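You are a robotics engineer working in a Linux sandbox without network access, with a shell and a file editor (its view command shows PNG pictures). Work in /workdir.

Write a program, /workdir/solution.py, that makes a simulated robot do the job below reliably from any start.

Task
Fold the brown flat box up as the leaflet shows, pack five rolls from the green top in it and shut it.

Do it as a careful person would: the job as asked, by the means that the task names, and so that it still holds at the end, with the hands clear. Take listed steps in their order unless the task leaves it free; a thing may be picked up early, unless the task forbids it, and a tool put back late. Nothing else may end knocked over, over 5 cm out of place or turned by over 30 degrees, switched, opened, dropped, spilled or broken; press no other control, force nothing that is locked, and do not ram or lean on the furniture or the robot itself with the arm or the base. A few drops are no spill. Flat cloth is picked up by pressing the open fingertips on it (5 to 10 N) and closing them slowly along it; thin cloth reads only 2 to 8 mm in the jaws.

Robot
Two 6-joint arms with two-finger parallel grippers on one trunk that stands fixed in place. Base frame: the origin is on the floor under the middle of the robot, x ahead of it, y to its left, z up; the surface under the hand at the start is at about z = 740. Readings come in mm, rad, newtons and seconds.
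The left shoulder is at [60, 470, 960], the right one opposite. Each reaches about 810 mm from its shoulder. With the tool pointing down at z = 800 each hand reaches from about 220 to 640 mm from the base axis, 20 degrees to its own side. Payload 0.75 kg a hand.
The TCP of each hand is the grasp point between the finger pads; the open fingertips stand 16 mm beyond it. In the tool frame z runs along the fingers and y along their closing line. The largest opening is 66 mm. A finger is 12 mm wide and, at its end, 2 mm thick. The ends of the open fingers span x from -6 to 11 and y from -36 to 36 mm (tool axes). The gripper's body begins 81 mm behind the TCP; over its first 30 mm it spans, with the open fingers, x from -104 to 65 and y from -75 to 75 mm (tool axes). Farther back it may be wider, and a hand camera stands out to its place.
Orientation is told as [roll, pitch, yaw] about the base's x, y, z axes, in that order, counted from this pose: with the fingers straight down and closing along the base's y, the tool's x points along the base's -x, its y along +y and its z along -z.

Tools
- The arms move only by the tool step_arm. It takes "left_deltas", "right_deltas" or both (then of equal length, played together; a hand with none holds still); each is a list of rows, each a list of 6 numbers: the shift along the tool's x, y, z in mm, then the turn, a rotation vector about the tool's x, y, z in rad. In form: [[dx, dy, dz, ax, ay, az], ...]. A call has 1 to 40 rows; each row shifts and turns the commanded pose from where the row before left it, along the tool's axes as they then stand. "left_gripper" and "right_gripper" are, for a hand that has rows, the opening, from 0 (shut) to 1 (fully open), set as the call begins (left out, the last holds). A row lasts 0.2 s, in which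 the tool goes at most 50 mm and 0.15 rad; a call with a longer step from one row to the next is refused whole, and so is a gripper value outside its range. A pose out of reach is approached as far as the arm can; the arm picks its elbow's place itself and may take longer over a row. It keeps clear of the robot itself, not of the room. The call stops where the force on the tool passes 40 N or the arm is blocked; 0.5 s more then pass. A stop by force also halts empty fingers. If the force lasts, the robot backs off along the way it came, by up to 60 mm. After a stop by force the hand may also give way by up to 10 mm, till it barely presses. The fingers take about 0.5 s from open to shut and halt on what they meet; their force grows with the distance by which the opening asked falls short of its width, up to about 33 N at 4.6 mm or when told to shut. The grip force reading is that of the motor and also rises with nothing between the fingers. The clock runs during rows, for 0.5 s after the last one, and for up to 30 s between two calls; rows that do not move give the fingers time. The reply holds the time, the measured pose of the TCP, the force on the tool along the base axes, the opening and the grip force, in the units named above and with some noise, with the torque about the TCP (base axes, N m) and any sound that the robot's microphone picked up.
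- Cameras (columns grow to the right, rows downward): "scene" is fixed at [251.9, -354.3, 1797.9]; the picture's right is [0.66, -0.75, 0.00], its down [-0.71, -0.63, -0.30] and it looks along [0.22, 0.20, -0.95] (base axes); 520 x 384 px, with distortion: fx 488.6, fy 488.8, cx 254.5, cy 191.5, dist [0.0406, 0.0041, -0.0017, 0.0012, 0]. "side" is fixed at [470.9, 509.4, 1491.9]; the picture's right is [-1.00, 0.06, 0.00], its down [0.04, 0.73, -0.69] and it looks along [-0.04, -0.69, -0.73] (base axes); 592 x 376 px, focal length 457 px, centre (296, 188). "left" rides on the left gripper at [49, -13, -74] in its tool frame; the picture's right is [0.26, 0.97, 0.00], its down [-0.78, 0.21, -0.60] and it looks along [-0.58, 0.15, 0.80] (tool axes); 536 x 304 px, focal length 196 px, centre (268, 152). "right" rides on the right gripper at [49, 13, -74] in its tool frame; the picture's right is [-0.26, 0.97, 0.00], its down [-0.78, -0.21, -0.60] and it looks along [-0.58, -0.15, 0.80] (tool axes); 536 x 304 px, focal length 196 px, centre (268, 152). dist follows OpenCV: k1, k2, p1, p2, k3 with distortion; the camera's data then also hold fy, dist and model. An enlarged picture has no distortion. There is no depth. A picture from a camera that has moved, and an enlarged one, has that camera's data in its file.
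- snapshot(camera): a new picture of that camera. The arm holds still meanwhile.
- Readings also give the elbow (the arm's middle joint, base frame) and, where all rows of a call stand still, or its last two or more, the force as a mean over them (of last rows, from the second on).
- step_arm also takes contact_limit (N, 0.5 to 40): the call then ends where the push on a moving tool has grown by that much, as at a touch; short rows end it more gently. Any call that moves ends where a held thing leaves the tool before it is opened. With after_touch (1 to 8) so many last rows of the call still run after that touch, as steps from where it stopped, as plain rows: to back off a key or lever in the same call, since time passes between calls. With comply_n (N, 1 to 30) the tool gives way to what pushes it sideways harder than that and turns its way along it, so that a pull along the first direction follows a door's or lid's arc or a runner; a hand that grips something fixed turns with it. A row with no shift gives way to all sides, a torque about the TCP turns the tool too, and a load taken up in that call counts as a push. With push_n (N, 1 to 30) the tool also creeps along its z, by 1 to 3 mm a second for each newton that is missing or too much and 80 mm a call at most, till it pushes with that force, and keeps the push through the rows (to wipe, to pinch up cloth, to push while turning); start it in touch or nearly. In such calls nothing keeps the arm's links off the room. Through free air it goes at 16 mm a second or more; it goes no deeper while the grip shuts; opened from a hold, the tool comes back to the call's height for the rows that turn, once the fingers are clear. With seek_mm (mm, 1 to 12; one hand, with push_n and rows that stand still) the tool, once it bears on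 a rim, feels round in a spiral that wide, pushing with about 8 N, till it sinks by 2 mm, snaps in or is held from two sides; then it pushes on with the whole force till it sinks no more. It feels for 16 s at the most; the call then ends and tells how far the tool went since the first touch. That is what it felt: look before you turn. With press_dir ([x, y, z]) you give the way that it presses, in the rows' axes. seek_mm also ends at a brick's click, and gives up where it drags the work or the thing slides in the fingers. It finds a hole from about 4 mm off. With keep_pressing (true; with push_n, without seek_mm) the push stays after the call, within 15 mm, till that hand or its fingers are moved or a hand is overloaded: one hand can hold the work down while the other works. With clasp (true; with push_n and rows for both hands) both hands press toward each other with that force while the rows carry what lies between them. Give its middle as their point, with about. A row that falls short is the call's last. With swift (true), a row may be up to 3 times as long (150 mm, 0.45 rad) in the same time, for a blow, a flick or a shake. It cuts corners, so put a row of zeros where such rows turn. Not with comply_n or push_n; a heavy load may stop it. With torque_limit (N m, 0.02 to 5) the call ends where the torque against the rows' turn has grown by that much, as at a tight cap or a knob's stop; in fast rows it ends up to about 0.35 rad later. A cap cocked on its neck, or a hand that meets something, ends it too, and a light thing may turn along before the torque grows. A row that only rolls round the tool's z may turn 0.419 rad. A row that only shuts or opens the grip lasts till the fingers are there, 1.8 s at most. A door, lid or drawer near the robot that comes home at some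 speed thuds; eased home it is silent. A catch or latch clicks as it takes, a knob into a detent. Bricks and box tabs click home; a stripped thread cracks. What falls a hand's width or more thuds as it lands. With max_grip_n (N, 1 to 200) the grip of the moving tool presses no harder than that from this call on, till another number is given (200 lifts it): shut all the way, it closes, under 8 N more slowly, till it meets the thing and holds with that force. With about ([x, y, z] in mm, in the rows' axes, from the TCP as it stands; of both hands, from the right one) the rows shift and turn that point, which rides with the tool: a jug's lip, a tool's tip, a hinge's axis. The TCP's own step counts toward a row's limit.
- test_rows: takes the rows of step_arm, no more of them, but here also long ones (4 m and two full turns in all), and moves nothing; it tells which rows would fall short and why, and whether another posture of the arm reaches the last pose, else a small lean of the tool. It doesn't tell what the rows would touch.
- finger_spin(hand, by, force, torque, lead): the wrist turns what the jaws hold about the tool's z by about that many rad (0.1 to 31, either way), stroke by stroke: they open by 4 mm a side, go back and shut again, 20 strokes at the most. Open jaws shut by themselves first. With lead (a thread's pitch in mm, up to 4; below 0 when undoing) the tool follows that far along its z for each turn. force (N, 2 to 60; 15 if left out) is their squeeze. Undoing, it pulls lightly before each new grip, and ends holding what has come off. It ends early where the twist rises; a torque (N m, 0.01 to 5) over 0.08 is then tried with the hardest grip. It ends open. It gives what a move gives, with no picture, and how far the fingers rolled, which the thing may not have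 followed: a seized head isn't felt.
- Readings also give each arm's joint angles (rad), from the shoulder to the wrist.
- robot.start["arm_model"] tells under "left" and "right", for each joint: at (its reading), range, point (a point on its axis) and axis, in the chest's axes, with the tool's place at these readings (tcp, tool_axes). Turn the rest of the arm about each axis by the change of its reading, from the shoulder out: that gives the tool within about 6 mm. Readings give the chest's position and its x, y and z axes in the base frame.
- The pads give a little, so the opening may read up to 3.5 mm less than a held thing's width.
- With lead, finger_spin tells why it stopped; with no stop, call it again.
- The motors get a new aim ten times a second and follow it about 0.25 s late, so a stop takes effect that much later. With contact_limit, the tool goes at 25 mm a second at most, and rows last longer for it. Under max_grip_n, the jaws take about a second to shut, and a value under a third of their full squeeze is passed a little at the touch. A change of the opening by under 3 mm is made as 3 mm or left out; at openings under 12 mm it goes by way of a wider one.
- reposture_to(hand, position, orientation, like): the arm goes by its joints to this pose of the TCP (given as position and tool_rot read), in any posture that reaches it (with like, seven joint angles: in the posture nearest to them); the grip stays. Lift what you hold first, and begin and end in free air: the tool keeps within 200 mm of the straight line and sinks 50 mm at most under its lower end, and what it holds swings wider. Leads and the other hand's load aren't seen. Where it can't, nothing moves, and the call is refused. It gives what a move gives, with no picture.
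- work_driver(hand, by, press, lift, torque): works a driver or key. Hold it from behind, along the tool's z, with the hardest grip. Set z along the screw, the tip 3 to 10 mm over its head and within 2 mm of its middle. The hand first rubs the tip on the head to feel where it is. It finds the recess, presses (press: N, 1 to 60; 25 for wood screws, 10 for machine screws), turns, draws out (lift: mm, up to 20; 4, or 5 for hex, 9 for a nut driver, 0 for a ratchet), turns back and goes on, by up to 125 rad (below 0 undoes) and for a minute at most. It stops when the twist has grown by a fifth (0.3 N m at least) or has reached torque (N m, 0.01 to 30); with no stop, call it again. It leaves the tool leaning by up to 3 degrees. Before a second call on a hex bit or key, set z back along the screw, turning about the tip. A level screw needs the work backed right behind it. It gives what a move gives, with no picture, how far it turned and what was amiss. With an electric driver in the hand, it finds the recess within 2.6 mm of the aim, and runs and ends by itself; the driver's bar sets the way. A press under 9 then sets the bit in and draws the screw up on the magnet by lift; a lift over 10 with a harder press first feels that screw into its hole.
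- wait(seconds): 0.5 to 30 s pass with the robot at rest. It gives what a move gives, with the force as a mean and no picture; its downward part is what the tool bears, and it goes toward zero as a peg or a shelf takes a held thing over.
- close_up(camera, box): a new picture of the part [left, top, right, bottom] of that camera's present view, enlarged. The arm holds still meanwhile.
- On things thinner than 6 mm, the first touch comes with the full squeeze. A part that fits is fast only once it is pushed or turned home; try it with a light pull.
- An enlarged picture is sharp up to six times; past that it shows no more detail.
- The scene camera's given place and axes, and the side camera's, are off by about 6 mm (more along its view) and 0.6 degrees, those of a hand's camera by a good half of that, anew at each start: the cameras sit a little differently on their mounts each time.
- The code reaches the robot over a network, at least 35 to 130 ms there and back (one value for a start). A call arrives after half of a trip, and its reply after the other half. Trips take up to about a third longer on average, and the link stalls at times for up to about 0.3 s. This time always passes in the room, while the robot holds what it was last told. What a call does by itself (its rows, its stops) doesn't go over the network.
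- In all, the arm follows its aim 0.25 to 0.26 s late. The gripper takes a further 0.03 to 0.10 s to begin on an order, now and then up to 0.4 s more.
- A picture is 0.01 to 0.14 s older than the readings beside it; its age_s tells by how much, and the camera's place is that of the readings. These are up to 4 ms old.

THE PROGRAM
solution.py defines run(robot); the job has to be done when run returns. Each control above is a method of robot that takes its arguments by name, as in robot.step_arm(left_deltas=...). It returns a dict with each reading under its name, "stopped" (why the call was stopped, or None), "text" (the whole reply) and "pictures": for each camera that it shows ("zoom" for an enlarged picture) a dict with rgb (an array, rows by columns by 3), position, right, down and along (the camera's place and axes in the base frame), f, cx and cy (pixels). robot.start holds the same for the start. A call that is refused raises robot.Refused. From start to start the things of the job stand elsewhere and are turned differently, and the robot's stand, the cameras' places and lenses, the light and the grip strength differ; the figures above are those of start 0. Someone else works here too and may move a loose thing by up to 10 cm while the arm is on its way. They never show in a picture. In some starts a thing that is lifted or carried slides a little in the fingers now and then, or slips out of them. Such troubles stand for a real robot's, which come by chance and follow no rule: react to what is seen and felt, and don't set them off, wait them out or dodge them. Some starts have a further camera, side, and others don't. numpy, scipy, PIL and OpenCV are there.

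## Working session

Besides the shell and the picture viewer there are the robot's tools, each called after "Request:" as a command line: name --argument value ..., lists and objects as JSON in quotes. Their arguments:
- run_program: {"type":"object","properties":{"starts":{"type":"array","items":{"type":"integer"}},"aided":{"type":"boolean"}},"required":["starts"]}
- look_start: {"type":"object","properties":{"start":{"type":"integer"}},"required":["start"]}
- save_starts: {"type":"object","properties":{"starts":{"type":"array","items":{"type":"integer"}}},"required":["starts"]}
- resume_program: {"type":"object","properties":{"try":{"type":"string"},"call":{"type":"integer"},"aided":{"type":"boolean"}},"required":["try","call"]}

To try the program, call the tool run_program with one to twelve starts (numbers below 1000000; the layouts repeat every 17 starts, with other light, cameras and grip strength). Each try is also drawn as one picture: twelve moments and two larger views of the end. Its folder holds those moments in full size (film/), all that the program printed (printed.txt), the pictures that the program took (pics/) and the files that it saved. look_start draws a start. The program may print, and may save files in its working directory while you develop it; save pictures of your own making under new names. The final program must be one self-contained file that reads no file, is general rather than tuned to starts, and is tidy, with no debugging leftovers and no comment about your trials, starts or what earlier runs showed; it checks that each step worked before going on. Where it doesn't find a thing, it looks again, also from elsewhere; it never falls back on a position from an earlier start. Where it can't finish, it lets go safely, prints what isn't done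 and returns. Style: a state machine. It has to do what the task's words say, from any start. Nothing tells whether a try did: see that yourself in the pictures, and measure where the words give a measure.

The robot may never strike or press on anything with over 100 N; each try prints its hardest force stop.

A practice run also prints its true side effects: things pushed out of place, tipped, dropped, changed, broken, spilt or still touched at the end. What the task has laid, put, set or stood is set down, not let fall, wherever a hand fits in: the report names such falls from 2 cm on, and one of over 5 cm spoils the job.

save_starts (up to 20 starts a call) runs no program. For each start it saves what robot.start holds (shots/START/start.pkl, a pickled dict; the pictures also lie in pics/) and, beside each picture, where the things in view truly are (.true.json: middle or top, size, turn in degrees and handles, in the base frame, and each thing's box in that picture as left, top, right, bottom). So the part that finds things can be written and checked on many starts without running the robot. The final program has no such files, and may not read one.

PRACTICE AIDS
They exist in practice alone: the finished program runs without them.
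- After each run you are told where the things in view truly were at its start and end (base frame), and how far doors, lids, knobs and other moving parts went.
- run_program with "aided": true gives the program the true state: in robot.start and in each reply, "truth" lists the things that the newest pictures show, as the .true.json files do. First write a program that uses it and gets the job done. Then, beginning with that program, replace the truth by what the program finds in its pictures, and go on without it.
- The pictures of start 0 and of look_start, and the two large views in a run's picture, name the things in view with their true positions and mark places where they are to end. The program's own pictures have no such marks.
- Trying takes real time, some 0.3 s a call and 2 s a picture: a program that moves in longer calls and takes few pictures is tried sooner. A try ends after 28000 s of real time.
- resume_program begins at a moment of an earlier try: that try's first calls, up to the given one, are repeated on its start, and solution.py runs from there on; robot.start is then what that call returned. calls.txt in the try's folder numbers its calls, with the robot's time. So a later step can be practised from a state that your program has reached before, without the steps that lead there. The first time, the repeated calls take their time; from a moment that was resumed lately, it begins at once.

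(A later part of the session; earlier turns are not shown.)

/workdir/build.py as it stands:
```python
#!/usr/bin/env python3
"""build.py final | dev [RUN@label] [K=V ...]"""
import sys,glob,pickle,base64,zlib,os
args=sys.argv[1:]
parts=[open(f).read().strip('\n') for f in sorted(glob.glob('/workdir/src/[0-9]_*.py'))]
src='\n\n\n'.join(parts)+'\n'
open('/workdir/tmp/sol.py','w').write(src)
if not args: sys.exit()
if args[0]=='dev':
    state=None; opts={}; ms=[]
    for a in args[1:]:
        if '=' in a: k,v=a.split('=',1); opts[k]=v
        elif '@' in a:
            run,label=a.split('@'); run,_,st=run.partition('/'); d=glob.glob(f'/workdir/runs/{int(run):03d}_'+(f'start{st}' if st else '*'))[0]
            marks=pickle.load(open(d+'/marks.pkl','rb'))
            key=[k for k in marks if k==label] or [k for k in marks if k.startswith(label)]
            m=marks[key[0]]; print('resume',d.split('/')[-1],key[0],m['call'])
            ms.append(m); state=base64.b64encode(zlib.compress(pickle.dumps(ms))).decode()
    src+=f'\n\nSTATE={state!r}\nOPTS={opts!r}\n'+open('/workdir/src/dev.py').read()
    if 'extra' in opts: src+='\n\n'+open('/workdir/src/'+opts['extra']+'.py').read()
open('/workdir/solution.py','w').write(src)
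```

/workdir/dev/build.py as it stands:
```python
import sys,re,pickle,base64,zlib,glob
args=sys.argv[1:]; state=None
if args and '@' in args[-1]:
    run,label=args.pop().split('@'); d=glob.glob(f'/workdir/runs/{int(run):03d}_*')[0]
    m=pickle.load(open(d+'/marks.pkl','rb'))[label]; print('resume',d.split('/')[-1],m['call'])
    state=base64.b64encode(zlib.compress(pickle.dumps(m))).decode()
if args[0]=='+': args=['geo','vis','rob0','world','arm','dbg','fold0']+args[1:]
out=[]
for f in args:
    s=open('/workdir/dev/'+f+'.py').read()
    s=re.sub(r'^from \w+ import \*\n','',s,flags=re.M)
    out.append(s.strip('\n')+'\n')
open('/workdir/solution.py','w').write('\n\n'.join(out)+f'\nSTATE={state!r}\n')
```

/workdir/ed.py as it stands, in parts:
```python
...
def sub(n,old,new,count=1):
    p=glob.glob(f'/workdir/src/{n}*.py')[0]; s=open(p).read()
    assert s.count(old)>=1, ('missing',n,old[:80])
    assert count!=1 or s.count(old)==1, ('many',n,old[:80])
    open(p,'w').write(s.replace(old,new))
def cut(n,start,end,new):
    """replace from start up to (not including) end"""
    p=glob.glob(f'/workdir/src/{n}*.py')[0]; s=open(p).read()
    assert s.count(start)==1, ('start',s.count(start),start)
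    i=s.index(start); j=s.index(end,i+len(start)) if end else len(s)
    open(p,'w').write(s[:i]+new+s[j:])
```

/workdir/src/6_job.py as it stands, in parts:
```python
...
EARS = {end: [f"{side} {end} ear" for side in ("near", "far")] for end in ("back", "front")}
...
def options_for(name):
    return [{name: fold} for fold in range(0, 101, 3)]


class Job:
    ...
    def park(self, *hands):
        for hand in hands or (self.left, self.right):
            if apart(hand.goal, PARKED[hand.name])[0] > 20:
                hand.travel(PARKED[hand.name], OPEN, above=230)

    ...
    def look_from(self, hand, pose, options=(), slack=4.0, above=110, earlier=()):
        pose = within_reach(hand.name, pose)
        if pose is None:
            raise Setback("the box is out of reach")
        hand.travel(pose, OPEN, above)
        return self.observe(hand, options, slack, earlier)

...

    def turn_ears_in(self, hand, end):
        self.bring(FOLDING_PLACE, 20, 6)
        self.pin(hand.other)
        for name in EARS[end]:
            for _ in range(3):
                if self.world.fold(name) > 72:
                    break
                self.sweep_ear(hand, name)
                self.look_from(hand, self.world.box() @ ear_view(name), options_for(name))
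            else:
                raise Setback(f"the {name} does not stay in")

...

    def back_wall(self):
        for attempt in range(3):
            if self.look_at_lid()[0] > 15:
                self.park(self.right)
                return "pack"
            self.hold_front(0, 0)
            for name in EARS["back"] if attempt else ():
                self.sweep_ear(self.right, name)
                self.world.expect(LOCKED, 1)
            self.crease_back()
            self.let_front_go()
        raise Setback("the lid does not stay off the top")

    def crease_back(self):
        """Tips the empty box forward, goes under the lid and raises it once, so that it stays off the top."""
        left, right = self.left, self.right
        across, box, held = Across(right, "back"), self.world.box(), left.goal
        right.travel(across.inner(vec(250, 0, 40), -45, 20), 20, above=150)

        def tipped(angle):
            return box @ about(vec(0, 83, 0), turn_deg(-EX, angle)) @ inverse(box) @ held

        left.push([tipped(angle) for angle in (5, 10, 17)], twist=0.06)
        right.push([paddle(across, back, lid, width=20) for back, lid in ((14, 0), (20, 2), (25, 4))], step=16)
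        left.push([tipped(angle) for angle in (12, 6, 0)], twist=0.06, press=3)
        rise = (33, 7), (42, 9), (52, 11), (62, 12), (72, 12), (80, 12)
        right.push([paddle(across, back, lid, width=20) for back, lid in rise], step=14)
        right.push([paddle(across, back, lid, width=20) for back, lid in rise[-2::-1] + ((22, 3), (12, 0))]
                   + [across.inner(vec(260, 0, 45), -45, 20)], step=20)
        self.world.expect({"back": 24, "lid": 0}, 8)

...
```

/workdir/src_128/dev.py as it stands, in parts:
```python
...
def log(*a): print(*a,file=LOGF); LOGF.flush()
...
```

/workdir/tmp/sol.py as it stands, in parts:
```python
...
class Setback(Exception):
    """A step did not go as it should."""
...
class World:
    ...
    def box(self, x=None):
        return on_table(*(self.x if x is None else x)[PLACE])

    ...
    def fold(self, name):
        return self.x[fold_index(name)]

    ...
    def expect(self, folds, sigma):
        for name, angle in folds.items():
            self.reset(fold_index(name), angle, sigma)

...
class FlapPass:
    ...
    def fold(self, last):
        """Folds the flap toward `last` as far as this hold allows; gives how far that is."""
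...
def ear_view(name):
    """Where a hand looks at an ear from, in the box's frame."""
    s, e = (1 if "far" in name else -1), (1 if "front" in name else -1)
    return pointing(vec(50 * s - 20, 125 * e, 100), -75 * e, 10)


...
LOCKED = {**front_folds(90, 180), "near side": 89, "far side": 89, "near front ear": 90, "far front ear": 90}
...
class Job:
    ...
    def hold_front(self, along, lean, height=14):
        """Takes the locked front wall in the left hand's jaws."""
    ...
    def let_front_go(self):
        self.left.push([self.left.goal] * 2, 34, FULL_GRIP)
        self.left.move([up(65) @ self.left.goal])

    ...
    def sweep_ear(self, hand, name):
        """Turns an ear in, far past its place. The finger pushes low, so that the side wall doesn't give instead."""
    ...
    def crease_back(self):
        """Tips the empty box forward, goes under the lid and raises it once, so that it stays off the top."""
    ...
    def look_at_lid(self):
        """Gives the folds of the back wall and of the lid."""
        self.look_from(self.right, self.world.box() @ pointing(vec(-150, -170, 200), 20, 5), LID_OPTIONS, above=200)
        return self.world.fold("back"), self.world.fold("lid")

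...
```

```bash
cd /workdir; cat > src/x1.py <<'E'
def experiment(job):
    R=G['robot']
    job.look_at_lid()
    job.hold_front(0, 0)
    job.sweep_ear(job.right, "far back ear")
    job.world.expect(LOCKED, 1)
    job.crease_back()
    job.let_front_go()
    log('RESULT',job.look_at_lid())
E
./build.py dev 130/232@back_wall.1029 truth=0 setbacks=2 extra=x1; grep -c . runs/130_start232/calls.txt; head -3 runs/130_start232/calls.txt | cut -c1-200
```

```text
resume 130_start232 back_wall.1029 1029
1345
1 3.5 s step_arm
2 5.7 s step_arm
3 5.7 s snapshot
```

Request:
resume_program --try "130_start232" --call 1029 --aided true

```text
start 232: the program ran to its end; ended at 1642 s after 32 calls; force stops 0; side effects: none; picture: runs/131_start232/film.png
truly, at the start (base frame, mm): brown flat box middle [411.0, -333.0, 741.0], turned -154.0 degrees; roll middle [450.0, 52.0, 750.0], turned 51.0 degrees; brown flat box inside top [411.0, -335.0, 743.0], turned -154.0 degrees; roll middle [335.0, 18.0, 750.0], turned -39.0 degrees; roll middle [332.0, -74.0, 750.0], turned -115.0 degrees; roll middle [564.0, -101.0, 750.0], turned 132.0 degrees; roll middle [453.0, -73.0, 750.0], turned 11.0 degrees; brown flat box back wall middle [457.0, -431.0, 741.0], turned to -0.0 degrees (shut 90.0, open 0.0); brown flat box right back ear middle [337.0, -487.0, 741.0], turned to 0.0 degrees (shut 90.0, open 0.0); brown flat box right side middle [291.0, -390.0, 741.0], turned to 0.0 degrees (shut 90.0, open 0.0); brown flat box lid middle [502.0, -524.0, 741.0], turned to 0.0 degrees (shut 90.0, open 0.0); brown flat box right lid wing middle [393.0, -579.0, 741.0], turned to 0.0 degrees (shut 90.0, open 0.0); brown flat box left back ear middle [577.0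, -373.0, 741.0], turned to 0.0 degrees (shut 90.0, open 0.0); brown flat box inner wall middle [338.0, -182.0, 741.0], turned to -0.0 degrees (shut 90.0, open 0.0); brown flat box left lid wing middle [614.0, -474.0, 741.0], turned to 0.0 degrees (shut 90.0, open 0.0); brown flat box left side middle [531.0, -275.0, 741.0], turned to 0.0 degrees (shut 90.0, open 0.0)
truly, at the end (base frame, mm): brown flat box middle [393.0, 37.0, 741.0], turned 179.0 degrees; roll middle [284.0, 178.0, 750.0], turned 46.0 degrees; brown flat box inside top [393.0, 36.0, 743.0], turned 179.0 degrees; roll middle [347.0, 166.0, 750.0], turned -23.0 degrees; roll middle [471.0, 198.0, 750.0], turned 35.0 degrees; roll middle [540.0, 194.0, 750.0], turned -82.0 degrees; roll middle [606.0, 194.0, 750.0], turned 178.0 degrees; brown flat box wall top middle [394.0, 116.0, 795.0], turned to 82.5 degrees (shut 90.0, open 0.0); brown flat box inner wall middle [394.0, 112.0, 769.0], turned to 96.6 degrees (shut 90.0, open 0.0); brown flat box front wall middle [394.0, 119.0, 768.0], turned to 89.5 degrees (shut 90.0, open 0.0); brown flat box left side middle [500.0, 36.0, 768.0], turned to 88.9 degrees (shut 90.0, open 0.0); brown flat box right lid wing middle [287.0, -151.0, 822.0], turned to 86.4 degrees (shut 90.0, open 0.0); brown flat box right side middle [286.0, 39.0, 768.0], turned to 89.6 degrees (shut 90.0, open 0.0); brown flat box left back ear middle [469.0, -39.0, 769.0], turned to 96.1 degrees (shut 90.0, open 0.0); brown flat box right back ear middle [314.0, -40.0, 768.0], turned to 88.7 degrees (shut 90.0, open 0.0); brown flat box back wall middle [391.0, -68.0, 754.0], turned to 28.0 degrees (shut 90.0, open 0.0)
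truly, parts that move: brown flat box back wall turns from 90 (shut) to 0 (open) degrees: -0 at the start, -0.1 to 28 on the way, 28 at the end; brown flat box right back ear turns from 90 (shut) to 0 (open) degrees: 0 at the start, 0 to 88.7 on the way, 88.7 at the end; brown flat box right side turns from 90 (shut) to 0 (open) degrees: 0 at the start, 0 to 90.2 on the way, 89.6 at the end; brown flat box lid turns from 90 (shut) to 0 (open) degrees: 0 at the start, -0.5 to 11.9 on the way, -0.1 at the end; brown flat box right lid wing turns from 90 (shut) to 0 (open) degrees: 0 at the start, 0 to 159.7 on the way, 86.4 at the end; brown flat box left back ear turns from 90 (shut) to 0 (open) degrees: 0 at the start, 0 to 172 on the way, 96.1 at the end; brown flat box inner wall turns from 90 (shut) to 0 (open) degrees: -0 at the start, -0 to 97.8 on the way, 96.6 at the end; brown flat box left lid wing turns from 90 (shut) to 0 (open) degrees: 0 at the start, 0 to 166.1 on the way, 89 at the end
```

```bash
cd /workdir; grep -v sweep_ear runs/131_start232/log.txt | sed -E 's/ (NFE|FFE|front|inner|rim|FS|NS)=[-0-9/]+//g' | cut -c1-150
```

```text
start keys ['stopped', 'text', 't', 'left_position', 'left_tool_rot']
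1030 1584s look_at_lid:1949 R16 tip -150,-171,200 miss -0,-1,-0 w66 g0 F-4,-11,-3 | FBE=72 NBE=87 NW=86 box 392 29 -1 
1031 SEE right look_at_lid:1949 ok clash 0.01 1.0s box 390 28 -0.5 err [-1.7 -1.2  0.5] back=-1/-0 FBE=88/72 NBE=91/87
1032 1587s hold_front:1447 L8 tip 2,78,78 miss 2,0,2 w35 g0 F1,-2,4 | FBE=72 NBE=87 NW=86 box 392 29 -1 
1033 SEE left hold_front:1448 ok clash 0.06 0.1s box 388 35 -0.8 err [-3.8  6.2  0.2] FBE=88/72 NBE=91/87
1034 1588s hold_front:1449 L5 tip 1,80,16 miss 1,2,1 w35 g0 F2,-3,3 | FBE=72 NBE=87 NW=86 box 392 29 -1 
1035 1589s hold_front:1449 L1 tip 2,79,13 miss 2,1,-2 w35 g0 F1,-0,4 | FBE=72 NBE=87 NW=86 box 392 29 -1 
1036 1591s hold_front:1450 L2 tip 1,80,13 miss 1,2,-2 w8 g32 F-3,4,3 | FBE=72 NBE=87 NW=86 box 392 36 -1 
1051 1620s crease_back:1933 R22 tip 1,-340,39 miss 1,-1,5 w20 g0 F-7,-1,5 | FBE=96 NW=86 tuck=63 box 394 36 0 
1052 1622s crease_back:1938 L7 tip 2,85,13 miss 2,2,-3 w8 g32 F10,-8,-6 | FBE=96 NBE=87 tuck=63 box 393 42 -1 UP 763 16 
1053 1624s crease_back:1939 R8 tip 0,-269,70 miss 0,-2,1 w20 g0 F-1,-3,-8 | FW=89 NW=86 tuck=63 box 394 43 -1 UP 764 16 
1054 1626s crease_back:1940 L6 tip 2,81,13 miss 2,3,-2 w8 g32 F-9,8,4 | FW=89 lid=12 NW=86 tuck=63 box 393 37 -1 UP 744 2 
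1055 1630s crease_back:1942 R17 tip -0,-97,175 miss -0,-0,-3 w20 g0 F-8,-9,1 | FW=89 lid=11 NW=86 tuck=63 box 393 38 -1 
1056 1635s crease_back:1943 R21 tip -2,-348,38 miss -2,1,-2 w20 g0 F8,1,-10 | FBE=96 NBE=89 tuck=63 box 393 37 -1 
1057 1636s let_front_go:1455 L2 tip 0,81,12 miss 1,3,-3 w34 g0 F-7,6,3 | FBE=96 NBE=89 tuck=63 box 393 37 -1 
1058 1637s let_front_go:1456 L3 tip 1,77,79 miss 1,-1,-2 w34 g0 F-0,1,-6 | FBE=96 NBE=89 tuck=63 box 393 37 -1 
1059 1641s look_at_lid:1949 R17 tip -152,-169,199 miss -2,1,-1 w66 g0 F-4,-11,-2 | back=28 FBE=96 NBE=89 NW=86 box 393 37 -1 
1060 SEE right look_at_lid:1949 ok clash 0.04 0.9s box 390 38 -0.7 err [-3.2  0.6  0.3] back=24/28 FBE=83/96
RESULT (np.float64(23.769966011440847), np.float64(5.082135662252097))
SHOT end back=28 FBE=96 NBE=89 NW=86 box 393 37 -1 [[284.0, 178.0, 750.0, 0.0], [347.0, 166.0, 750.0, 0.0], [471.0, 198.0, 750.0, 0.0], [540.0, 194.0,
END real 42 offsets [ 1.6 -0.  -0.3 -4.5  0.7  4.9] [ 0.4  0.1 -0.  -1.1  1.3 -2.6]
```

```bash
cd /workdir; python3 - <<'E'
from ed import *
cut(6,'''    def back_wall(self):''','''    def crease_back(self):''','''    def back_wall(self):
        if self.look_at_lid()[0] < 15:
            self.hold_front(0, 0)
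            for name in EARS["back"]:
                if self.look_at_ear(self.right, name) < 80:
                    self.sweep_ear(self.right, name)
                    self.world.expect(LOCKED, 1)
            self.crease_back()
            self.let_front_go()
            if self.look_at_lid()[0] < 15:
                raise Setback("the lid does not stay off the top")
        self.park(self.right)
        return "pack"

''')
sub(6,'''                self.look_from(hand, self.world.box() @ ear_view(name), options_for(name))
            else:''','''                self.look_at_ear(hand, name)
            else:''')
sub(6,'''    def turn_ears_in(self, hand, end):''','''    def look_at_ear(self, hand, name):
        self.look_from(hand, self.world.box() @ ear_view(name), options_for(name))
        return self.world.fold(name)

    def turn_ears_in(self, hand, end):''')
E
grep -n "def back_wall" -A18 src/6_job.py; ./build.py dev 130/232@back_wall.1029 truth=0 setbacks=2 stop=pack
```

```text
686:    def back_wall(self):
687-        if self.look_at_lid()[0] < 15:
688-            self.hold_front(0, 0)
689-            for name in EARS["back"]:
690-                if self.look_at_ear(self.right, name) < 80:
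691-                    self.sweep_ear(self.right, name)
692-                    self.world.expect(LOCKED, 1)
693-            self.crease_back()
694-            self.let_front_go()
695-            if self.look_at_lid()[0] < 15:
696-                raise Setback("the lid does not stay off the top")
697-        self.park(self.right)
698-        return "pack"
699-
700-    def crease_back(self):
701-        """Tips the empty box forward, goes under the lid and raises it once, so that it stays off the top."""
702-        left, right = self.left, self.right
703-        across, box, held = Across(right, "back"), self.world.box(), left.goal
704-        right.travel(across.inner(vec(250, 0, 40), -45, 20), 20, above=150)
resume 130_start232 back_wall.1029 1029
```

Request:
resume_program --try "130_start232" --call 1029 --aided true

```text
start 232: the program ran to its end; ended at 1657 s after 44 calls; force stops 0; side effects: band box front is still touched; band box inner is still touched; picture: runs/132_start232/film.png
truly, at the start (base frame, mm): brown flat box middle [411.0, -333.0, 741.0], turned -154.0 degrees; roll middle [450.0, 52.0, 750.0], turned 51.0 degrees; brown flat box inside top [411.0, -335.0, 743.0], turned -154.0 degrees; roll middle [335.0, 18.0, 750.0], turned -39.0 degrees; roll middle [332.0, -74.0, 750.0], turned -115.0 degrees; roll middle [564.0, -101.0, 750.0], turned 132.0 degrees; roll middle [453.0, -73.0, 750.0], turned 11.0 degrees; brown flat box back wall middle [457.0, -431.0, 741.0], turned to -0.0 degrees (shut 90.0, open 0.0); brown flat box right back ear middle [337.0, -487.0, 741.0], turned to 0.0 degrees (shut 90.0, open 0.0); brown flat box right side middle [291.0, -390.0, 741.0], turned to 0.0 degrees (shut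 90.0, open 0.0); brown flat box lid middle [502.0, -524.0, 741.0], turned to 0.0 degrees (shut 90.0, open 0.0); brown flat box right lid wing middle [393.0, -579.0, 741.0], turned to 0.0 degrees (shut 90.0, open 0.0); brown flat box left back ear middle [577.0, -373.0, 741.0], turned to 0.0 degrees (shut 90.0, open 0.0); brown flat box inner wall middle [338.0, -182.0, 741.0], turned to -0.0 degrees (shut 90.0, open 0.0); brown flat box left lid wing middle [614.0, -474.0, 741.0], turned to 0.0 degrees (shut 90.0, open 0.0); brown flat box left side middle [531.0, -275.0, 741.0], turned to 0.0 degrees (shut 90.0, open 0.0)
truly, at the end (base frame, mm): brown flat box middle [392.0, 48.0, 742.0], turned 178.0 degrees; roll middle [284.0, 178.0, 750.0], turned 46.0 degrees; brown flat box inside top [391.0, 47.0, 743.0], turned 178.0 degrees; roll middle [347.0, 166.0, 750.0], turned -23.0 degrees; roll middle [471.0, 198.0, 750.0], turned 35.0 degrees; roll middle [540.0, 194.0, 750.0], turned -82.0 degrees; roll middle [606.0, 194.0, 750.0], turned 178.0 degrees; brown flat box front wall middle [394.0, 130.0, 769.0], turned to 89.6 degrees (shut 90.0, open 0.0); brown flat box inner wall middle [394.0, 123.0, 770.0], turned to 97.6 degrees (shut 90.0, open 0.0); brown flat box wall top middle [394.0, 127.0, 796.0], turned to 82.9 degrees (shut 90.0, open 0.0); brown flat box right back ear middle [312.0, -30.0, 768.0], turned to 86.6 degrees (shut 90.0, open 0.0); brown flat box right side middle [285.0, 51.0, 769.0], turned to 89.7 degrees (shut 90.0, open 0.0); brown flat box left side middle [498.0, 45.0, 769.0], turned to 88.8 degrees (shut 90.0, open 0.0); brown flat box right lid wing middle [282.0, -163.0, 762.0], turned to 86.4 degrees (shut 90.0, open 0.0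); brown flat box back wall middle [389.0, -60.0, 742.0], turned to 0.0 degrees (shut 90.0, open 0.0); brown flat box lid middle [386.0, -163.0, 742.0], turned to 0.0 degrees (shut 90.0, open 0.0)
truly, parts that move: brown flat box back wall turns from 90 (shut) to 0 (open) degrees: -0 at the start, -0 to -0 on the way, 0 at the end; brown flat box right back ear turns from 90 (shut) to 0 (open) degrees: 0 at the start, 0 to 86.7 on the way, 86.6 at the end; brown flat box right side turns from 90 (shut) to 0 (open) degrees: 0 at the start, 0 to 89.7 on the way, 89.7 at the end; brown flat box lid turns from 90 (shut) to 0 (open) degrees: 0 at the start, 0 to 0 on the way, 0 at the end; brown flat box right lid wing turns from 90 (shut) to 0 (open) degrees: 0 at the start, 0 to 86.5 on the way, 86.4 at the end; brown flat box left back ear turns from 90 (shut) to 0 (open) degrees: 0 at the start, 0 to 71.8 on the way, 71.8 at the end; brown flat box inner wall turns from 90 (shut) to 0 (open) degrees: -0 at the start, -0 to 97.8 on the way, 97.6 at the end; brown flat box left lid wing turns from 90 (shut) to 0 (open) degrees: 0 at the start, 0 to 89.1 on the way, 89.1 at the end
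```

```bash
cd /workdir; grep -v "sweep_ear" runs/132_start232/log.txt | sed -E 's/ (NFE|FFE|front|inner|rim|FS|NS)=[-0-9/]+//g' | cut -c1-150
```

```text
start keys ['stopped', 'text', 't', 'left_position', 'left_tool_rot']
=== MARK back_wall.1029 real 0
1030 1584s look_at_lid:1954 R16 tip -150,-170,200 miss 0,-0,-0 w66 g0 F-5,-11,-2 | FBE=72 NBE=87 NW=86 box 392 29 -1 
1031 SEE right look_at_lid:1954 ok clash 0.01 0.9s box 390 29 -0.6 err [-1.7 -0.4  0.4] back=-2/-0 FBE=88/72 NBE=91/87
1032 1587s hold_front:1447 L8 tip 1,80,76 miss 1,1,-0 w35 g0 F-2,1,5 | FBE=72 NBE=87 NW=86 box 392 29 -1 
1033 SEE left hold_front:1448 ok clash 0.04 0.1s box 388 35 -0.8 err [-4.1  6.2  0.2] FBE=88/72 NBE=91/87
1034 1588s hold_front:1449 L5 tip 1,79,16 miss 1,1,1 w35 g0 F1,-2,4 | FBE=72 NBE=87 NW=86 box 392 29 -1 
1035 1589s hold_front:1449 L1 tip 1,79,15 miss 1,1,-1 w35 g0 F2,-2,3 | FBE=72 NBE=87 NW=86 box 392 29 -1 
1036 1590s hold_front:1450 L2 tip 1,79,14 miss 1,1,-1 w8 g32 F-3,5,7 | FBE=72 NBE=87 NW=86 box 392 35 -1 
1037 1594s look_at_ear:1503 R14 tip -72,-126,100 miss -2,-1,-0 w66 g0 F-7,-8,1 | NBE=87 NW=86 box 392 35 -1 
1038 SEE right look_at_ear:1503 FAIL clash 0.52 0.4s box 388 35 -0.8 err [-4.1  0.2  0.2] NBE=91/87
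1038 SEE right look_at_ear:1503 FAIL clash 0.52 0.4s box 388 35 -0.8 err [-4.1  0.2  0.2] NBE=91/87
!!! SETBACK back_wall the box does not look as expected observe:1315 <- look_from:1323 <- look_at_ear:1503 <- back_wall:1924
1039 1596s let_go:2039 L2 tip 1,79,14 miss -1,-0,-0 w30 g0 F-1,1,4 | NBE=87 NW=86 box 392 35 -1 
1040 1598s let_go:2040 L5 tip -0,79,86 miss -1,-0,-3 w30 g0 F-1,1,-7 | NBE=87 NW=86 box 392 35 -1 
1041 1598s let_go:2039 R2 tip -71,-124,100 miss 0,0,-0 w66 g0 F-4,-5,2 | NBE=87 NW=86 box 392 35 -1 
1042 1600s let_go:2040 R5 tip -73,-135,178 miss 1,2,4 w66 g0 F0,0,-7 | FBE=72 NBE=87 NW=86 box 392 35 -1 
1043 1604s park:1278 L16 tip -97,392,243 miss -1,-2,-1 w66 g0 F9,-3,-0 | FBE=72 FW=89 NBE=87 NW=86 tuck=63 box 392 35 -1 
1044 1607s park:1278 R14 tip -83,-638,241 miss -2,-1,-3 w66 g0 F-7,4,-4 | box 392 35 -1 
1045 SEE scene locate:1308 ok clash 0.00 0.2s box 389 36 -1.0 err [-2.8  0.9 -0. ]
1046 SEE scene recover:2050 ok clash 0.00 1.1s box 389 36 -1.0 err [-2.5  0.7  0. ]
=== MARK to_rolls.1046 real 18
=== MARK back_wall.1046 real 18
1047 1613s look_at_lid:1954 R14 tip -151,-170,199 miss -1,-0,-1 w66 g0 F-3,-10,-2 | NBE=87 NW=86 tuck=63 box 392 35 -1 
1048 SEE right look_at_lid:1954 ok clash 0.01 1.0s box 390 35 -0.6 err [-1.8 -0.4  0.4] back=-1/0 lid=1/-0 NBE=91/87
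1049 1618s hold_front:1447 L14 tip -4,82,74 miss -4,4,-3 w36 g0 F-7,7,2 | FBE=72 NBE=87 NW=86 box 392 35 -1 
1050 SEE left hold_front:1448 ok clash 0.02 0.1s box 387 41 -1.0 err [-4.6  6.4  0. ] FBE=88/72 NBE=91/87
1051 1619s hold_front:1449 L5 tip 1,81,15 miss 1,3,-0 w36 g0 F1,-3,4 | FBE=72 NBE=87 NW=86 box 392 35 -1 
1052 1620s hold_front:1449 L1 tip 1,81,13 miss 1,3,-2 w36 g0 F-7,8,4 | FBE=72 NBE=87 NW=86 box 392 35 -1 
1053 1621s hold_front:1450 L2 tip 1,80,13 miss 1,1,-2 w8 g32 F-9,8,3 | FBE=72 NBE=87 NW=86 box 392 42 -1 
1054 1625s look_at_ear:1503 R14 tip -72,-124,100 miss -2,1,-0 w66 g0 F-7,-10,2 | NBE=87 NW=86 box 392 41 -1 
1055 SEE right look_at_ear:1503 FAIL clash 0.53 0.4s box 387 41 -1.0 err [-4.6  0.4  0. ] NBE=91/87
1055 SEE right look_at_ear:1503 FAIL clash 0.53 0.4s box 387 41 -1.0 err [-4.6  0.4  0. ] NBE=91/87
!!! SETBACK back_wall the box does not look as expected observe:1315 <- look_from:1323 <- look_at_ear:1503 <- back_wall:1924
1056 1627s let_go:2039 L2 tip 2,79,13 miss 0,-0,-0 w30 g0 F-1,2,2 | NBE=87 NW=86 box 392 41 -1 
1057 1628s let_go:2040 L5 tip 1,78,87 miss -1,-0,-2 w30 g0 F-0,-1,-6 | NBE=87 NW=86 box 392 41 -1 
1058 1630s let_go:2039 R2 tip -71,-123,100 miss 0,0,0 w66 g0 F-5,-7,2 | NBE=87 NW=86 box 392 41 -1 
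1059 1631s let_go:2040 R6 tip -75,-136,176 miss -1,-1,2 w66 g0 F-1,1,-7 | FBE=72 NBE=87 NW=86 box 392 41 -1 
1060 1635s park:1278 L16 tip -97,387,245 miss -1,0,1 w66 g0 F10,-2,2 | FBE=72 FW=89 NBE=87 NW=86 tuck=63 box 392 41 -1 
1061 1638s park:1278 R14 tip -79,-641,248 miss -1,2,4 w66 g0 F-7,5,-5 | box 392 41 -1 
1062 SEE scene locate:1308 ok clash 0.01 0.2s box 389 42 -1.4 err [-2.7  0.8 -0.4]
1063 SEE scene recover:2050 ok clash 0.01 1.1s box 390 41 -1.4 err [-2.4  0.5 -0.4]
=== MARK to_rolls.1063 real 37
=== MARK back_wall.1063 real 37
1064 1644s look_at_lid:1954 R14 tip -149,-173,200 miss 1,-3,0 w66 g0 F-5,-10,-3 | NBE=87 NW=86 tuck=63 box 392 41 -1 
1065 SEE right look_at_lid:1954 ok clash 0.01 1.0s box 390 41 -1.0 err [-1.7  0.  -0. ] back=-1/0 lid=0/-0 NBE=91/87
1066 1649s hold_front:1447 L14 tip 0,83,71 miss 0,5,-6 w36 g0 F-8,9,3 | FBE=72 NBE=87 NW=86 box 392 41 -1 
1067 SEE left hold_front:1448 ok clash 0.04 0.1s box 387 47 -1.5 err [-4.6  6.1 -0.5] FBE=87/72 NBE=91/87
1068 1650s hold_front:1449 L5 tip 4,78,17 miss 4,-0,2 w36 g0 F2,-2,4 | FBE=72 NBE=87 NW=86 box 392 41 -1 
1069 1651s hold_front:1449 L1 tip 0,81,13 miss 0,3,-3 w36 g0 F9,-8,-5 | FBE=72 NBE=87 NW=86 box 392 41 -1 
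1070 1652s hold_front:1450 L2 tip -0,80,12 miss -0,2,-3 w8 g32 F10,-9,-1 | FBE=72 NBE=87 NW=86 box 392 48 -1 
1071 1656s look_at_ear:1503 R14 tip -68,-126,98 miss 2,-1,-2 w66 g0 F-7,-10,2 | NBE=87 NW=86 box 392 48 -2 
1072 SEE right look_at_ear:1503 FAIL clash 0.55 0.4s box 387 47 -1.5 err [-4.6 -0.9  0.5] NBE=91/87
1072 SEE right look_at_ear:1503 FAIL clash 0.55 0.4s box 387 47 -1.5 err [-4.6 -0.9  0.5] NBE=91/87
!!! SETBACK back_wall the box does not look as expected observe:1315 <- look_from:1323 <- look_at_ear:1503 <- back_wall:1924
SHOT end NBE=87 NW=86 box 392 48 -2 [[284.0, 178.0, 750.0, 0.0], [347.0, 166.0, 750.0, 0.0], [471.0, 198.0, 750.0, 0.0], [540.0, 194.0, 750.0, 0.0], [
END real 49 offsets [ 1.7 -0.  -0.3 -4.5  0.7  4.9] [ 0.4  0.1 -0.1 -1.1  1.3 -2.6]
```

```bash
cd /workdir; cat lk.py | head -50; python3 lk.py 132/232:1031,1038
```

```text
"""offline access to recorded looks"""
import sys,glob,pickle,os
sys.path.insert(0,'/workdir/tmp')
from sol import *
np.set_printoptions(linewidth=200,suppress=True,precision=1)
def looks(pattern):
    for f in sorted(glob.glob(f'/workdir/runs/{pattern}/looks.pkl')):
        with open(f,'rb') as h:
            while True:
                try: d=pickle.load(h)
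                except EOFError: break
                d['run']=f.split('/')[-2]; yield d
def view_of(d):
    p=dict(d['picture']); p['rgb']=np.ascontiguousarray(cv2.imdecode(p['rgb'],1)[:,:,::-1])
    v=View(d['name'],p); v.joints,v.mount,v.rgb=d['joints'],d['mount'],p['rgb']
    w=World(); w.x,w.cov=d['x'].copy(),d['cov'].copy(); v.pose=w.camera(v)
    if 'hidden' in d: v.hidden=np.unpackbits(d['hidden'])[:v.hidden.size].reshape(v.hidden.shape)
    elif d['name']!='scene': v.hide(v.pose@inverse(v.mount),{'pin':50,'bring':40}.get(d['where'].split(':')[0],66))
    return v,w
def draw(v,w,gain=1.3,scale=1.5,colour=(0,0,255)):
    im=cv2.resize(np.clip(v.rgb[:,:,::-1]*gain,0,255).astype(np.uint8),None,fx=scale,fy=scale,interpolation=cv2.INTER_CUBIC)
    if w is not None:
        im[cv2.resize(v.hidden,im.shape[1::-1])>0,0]=150
        fr=panel_frames(w.folds()); B=w.box_in(v)
        for n in PANELS:
            for p in edges_in_view(v,n,B@fr[n])[1]: cv2.circle(im,tuple(int(c) for c in (p+0.5)*scale),1,colour,-1)
    return im
def sheet(ims,cols=2,name='/workdir/tmp/m.png'):
    h,w=ims[0].shape[:2]; ims=[cv2.resize(i,(w,h)) for i in ims]
    while len(ims)%cols: ims.append(np.zeros_like(ims[0]))
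    cv2.imwrite(name,np.vstack([np.hstack(ims[i:i+cols]) for i in range(0,len(ims),cols)]))
if __name__=='__main__':
    ims=[]
    for a in sys.argv[1:]:
        run,ns=a.split(':')
        for d in looks(run.replace('/','_start')):
            if str(d['n']) in ns.split(','):
                v,w=view_of(d); w.x=d['after']; im=draw(v,None if os.environ.get('RAW') else w,float(os.environ.get('GAIN',1.3)),1.3); cv2.putText(im,f"{d['run']} {d['n']}",(5,15),0,0.5,(0,255,255)); ims.append(im)
    sheet(ims,2 if len(ims)>1 else 1)
```

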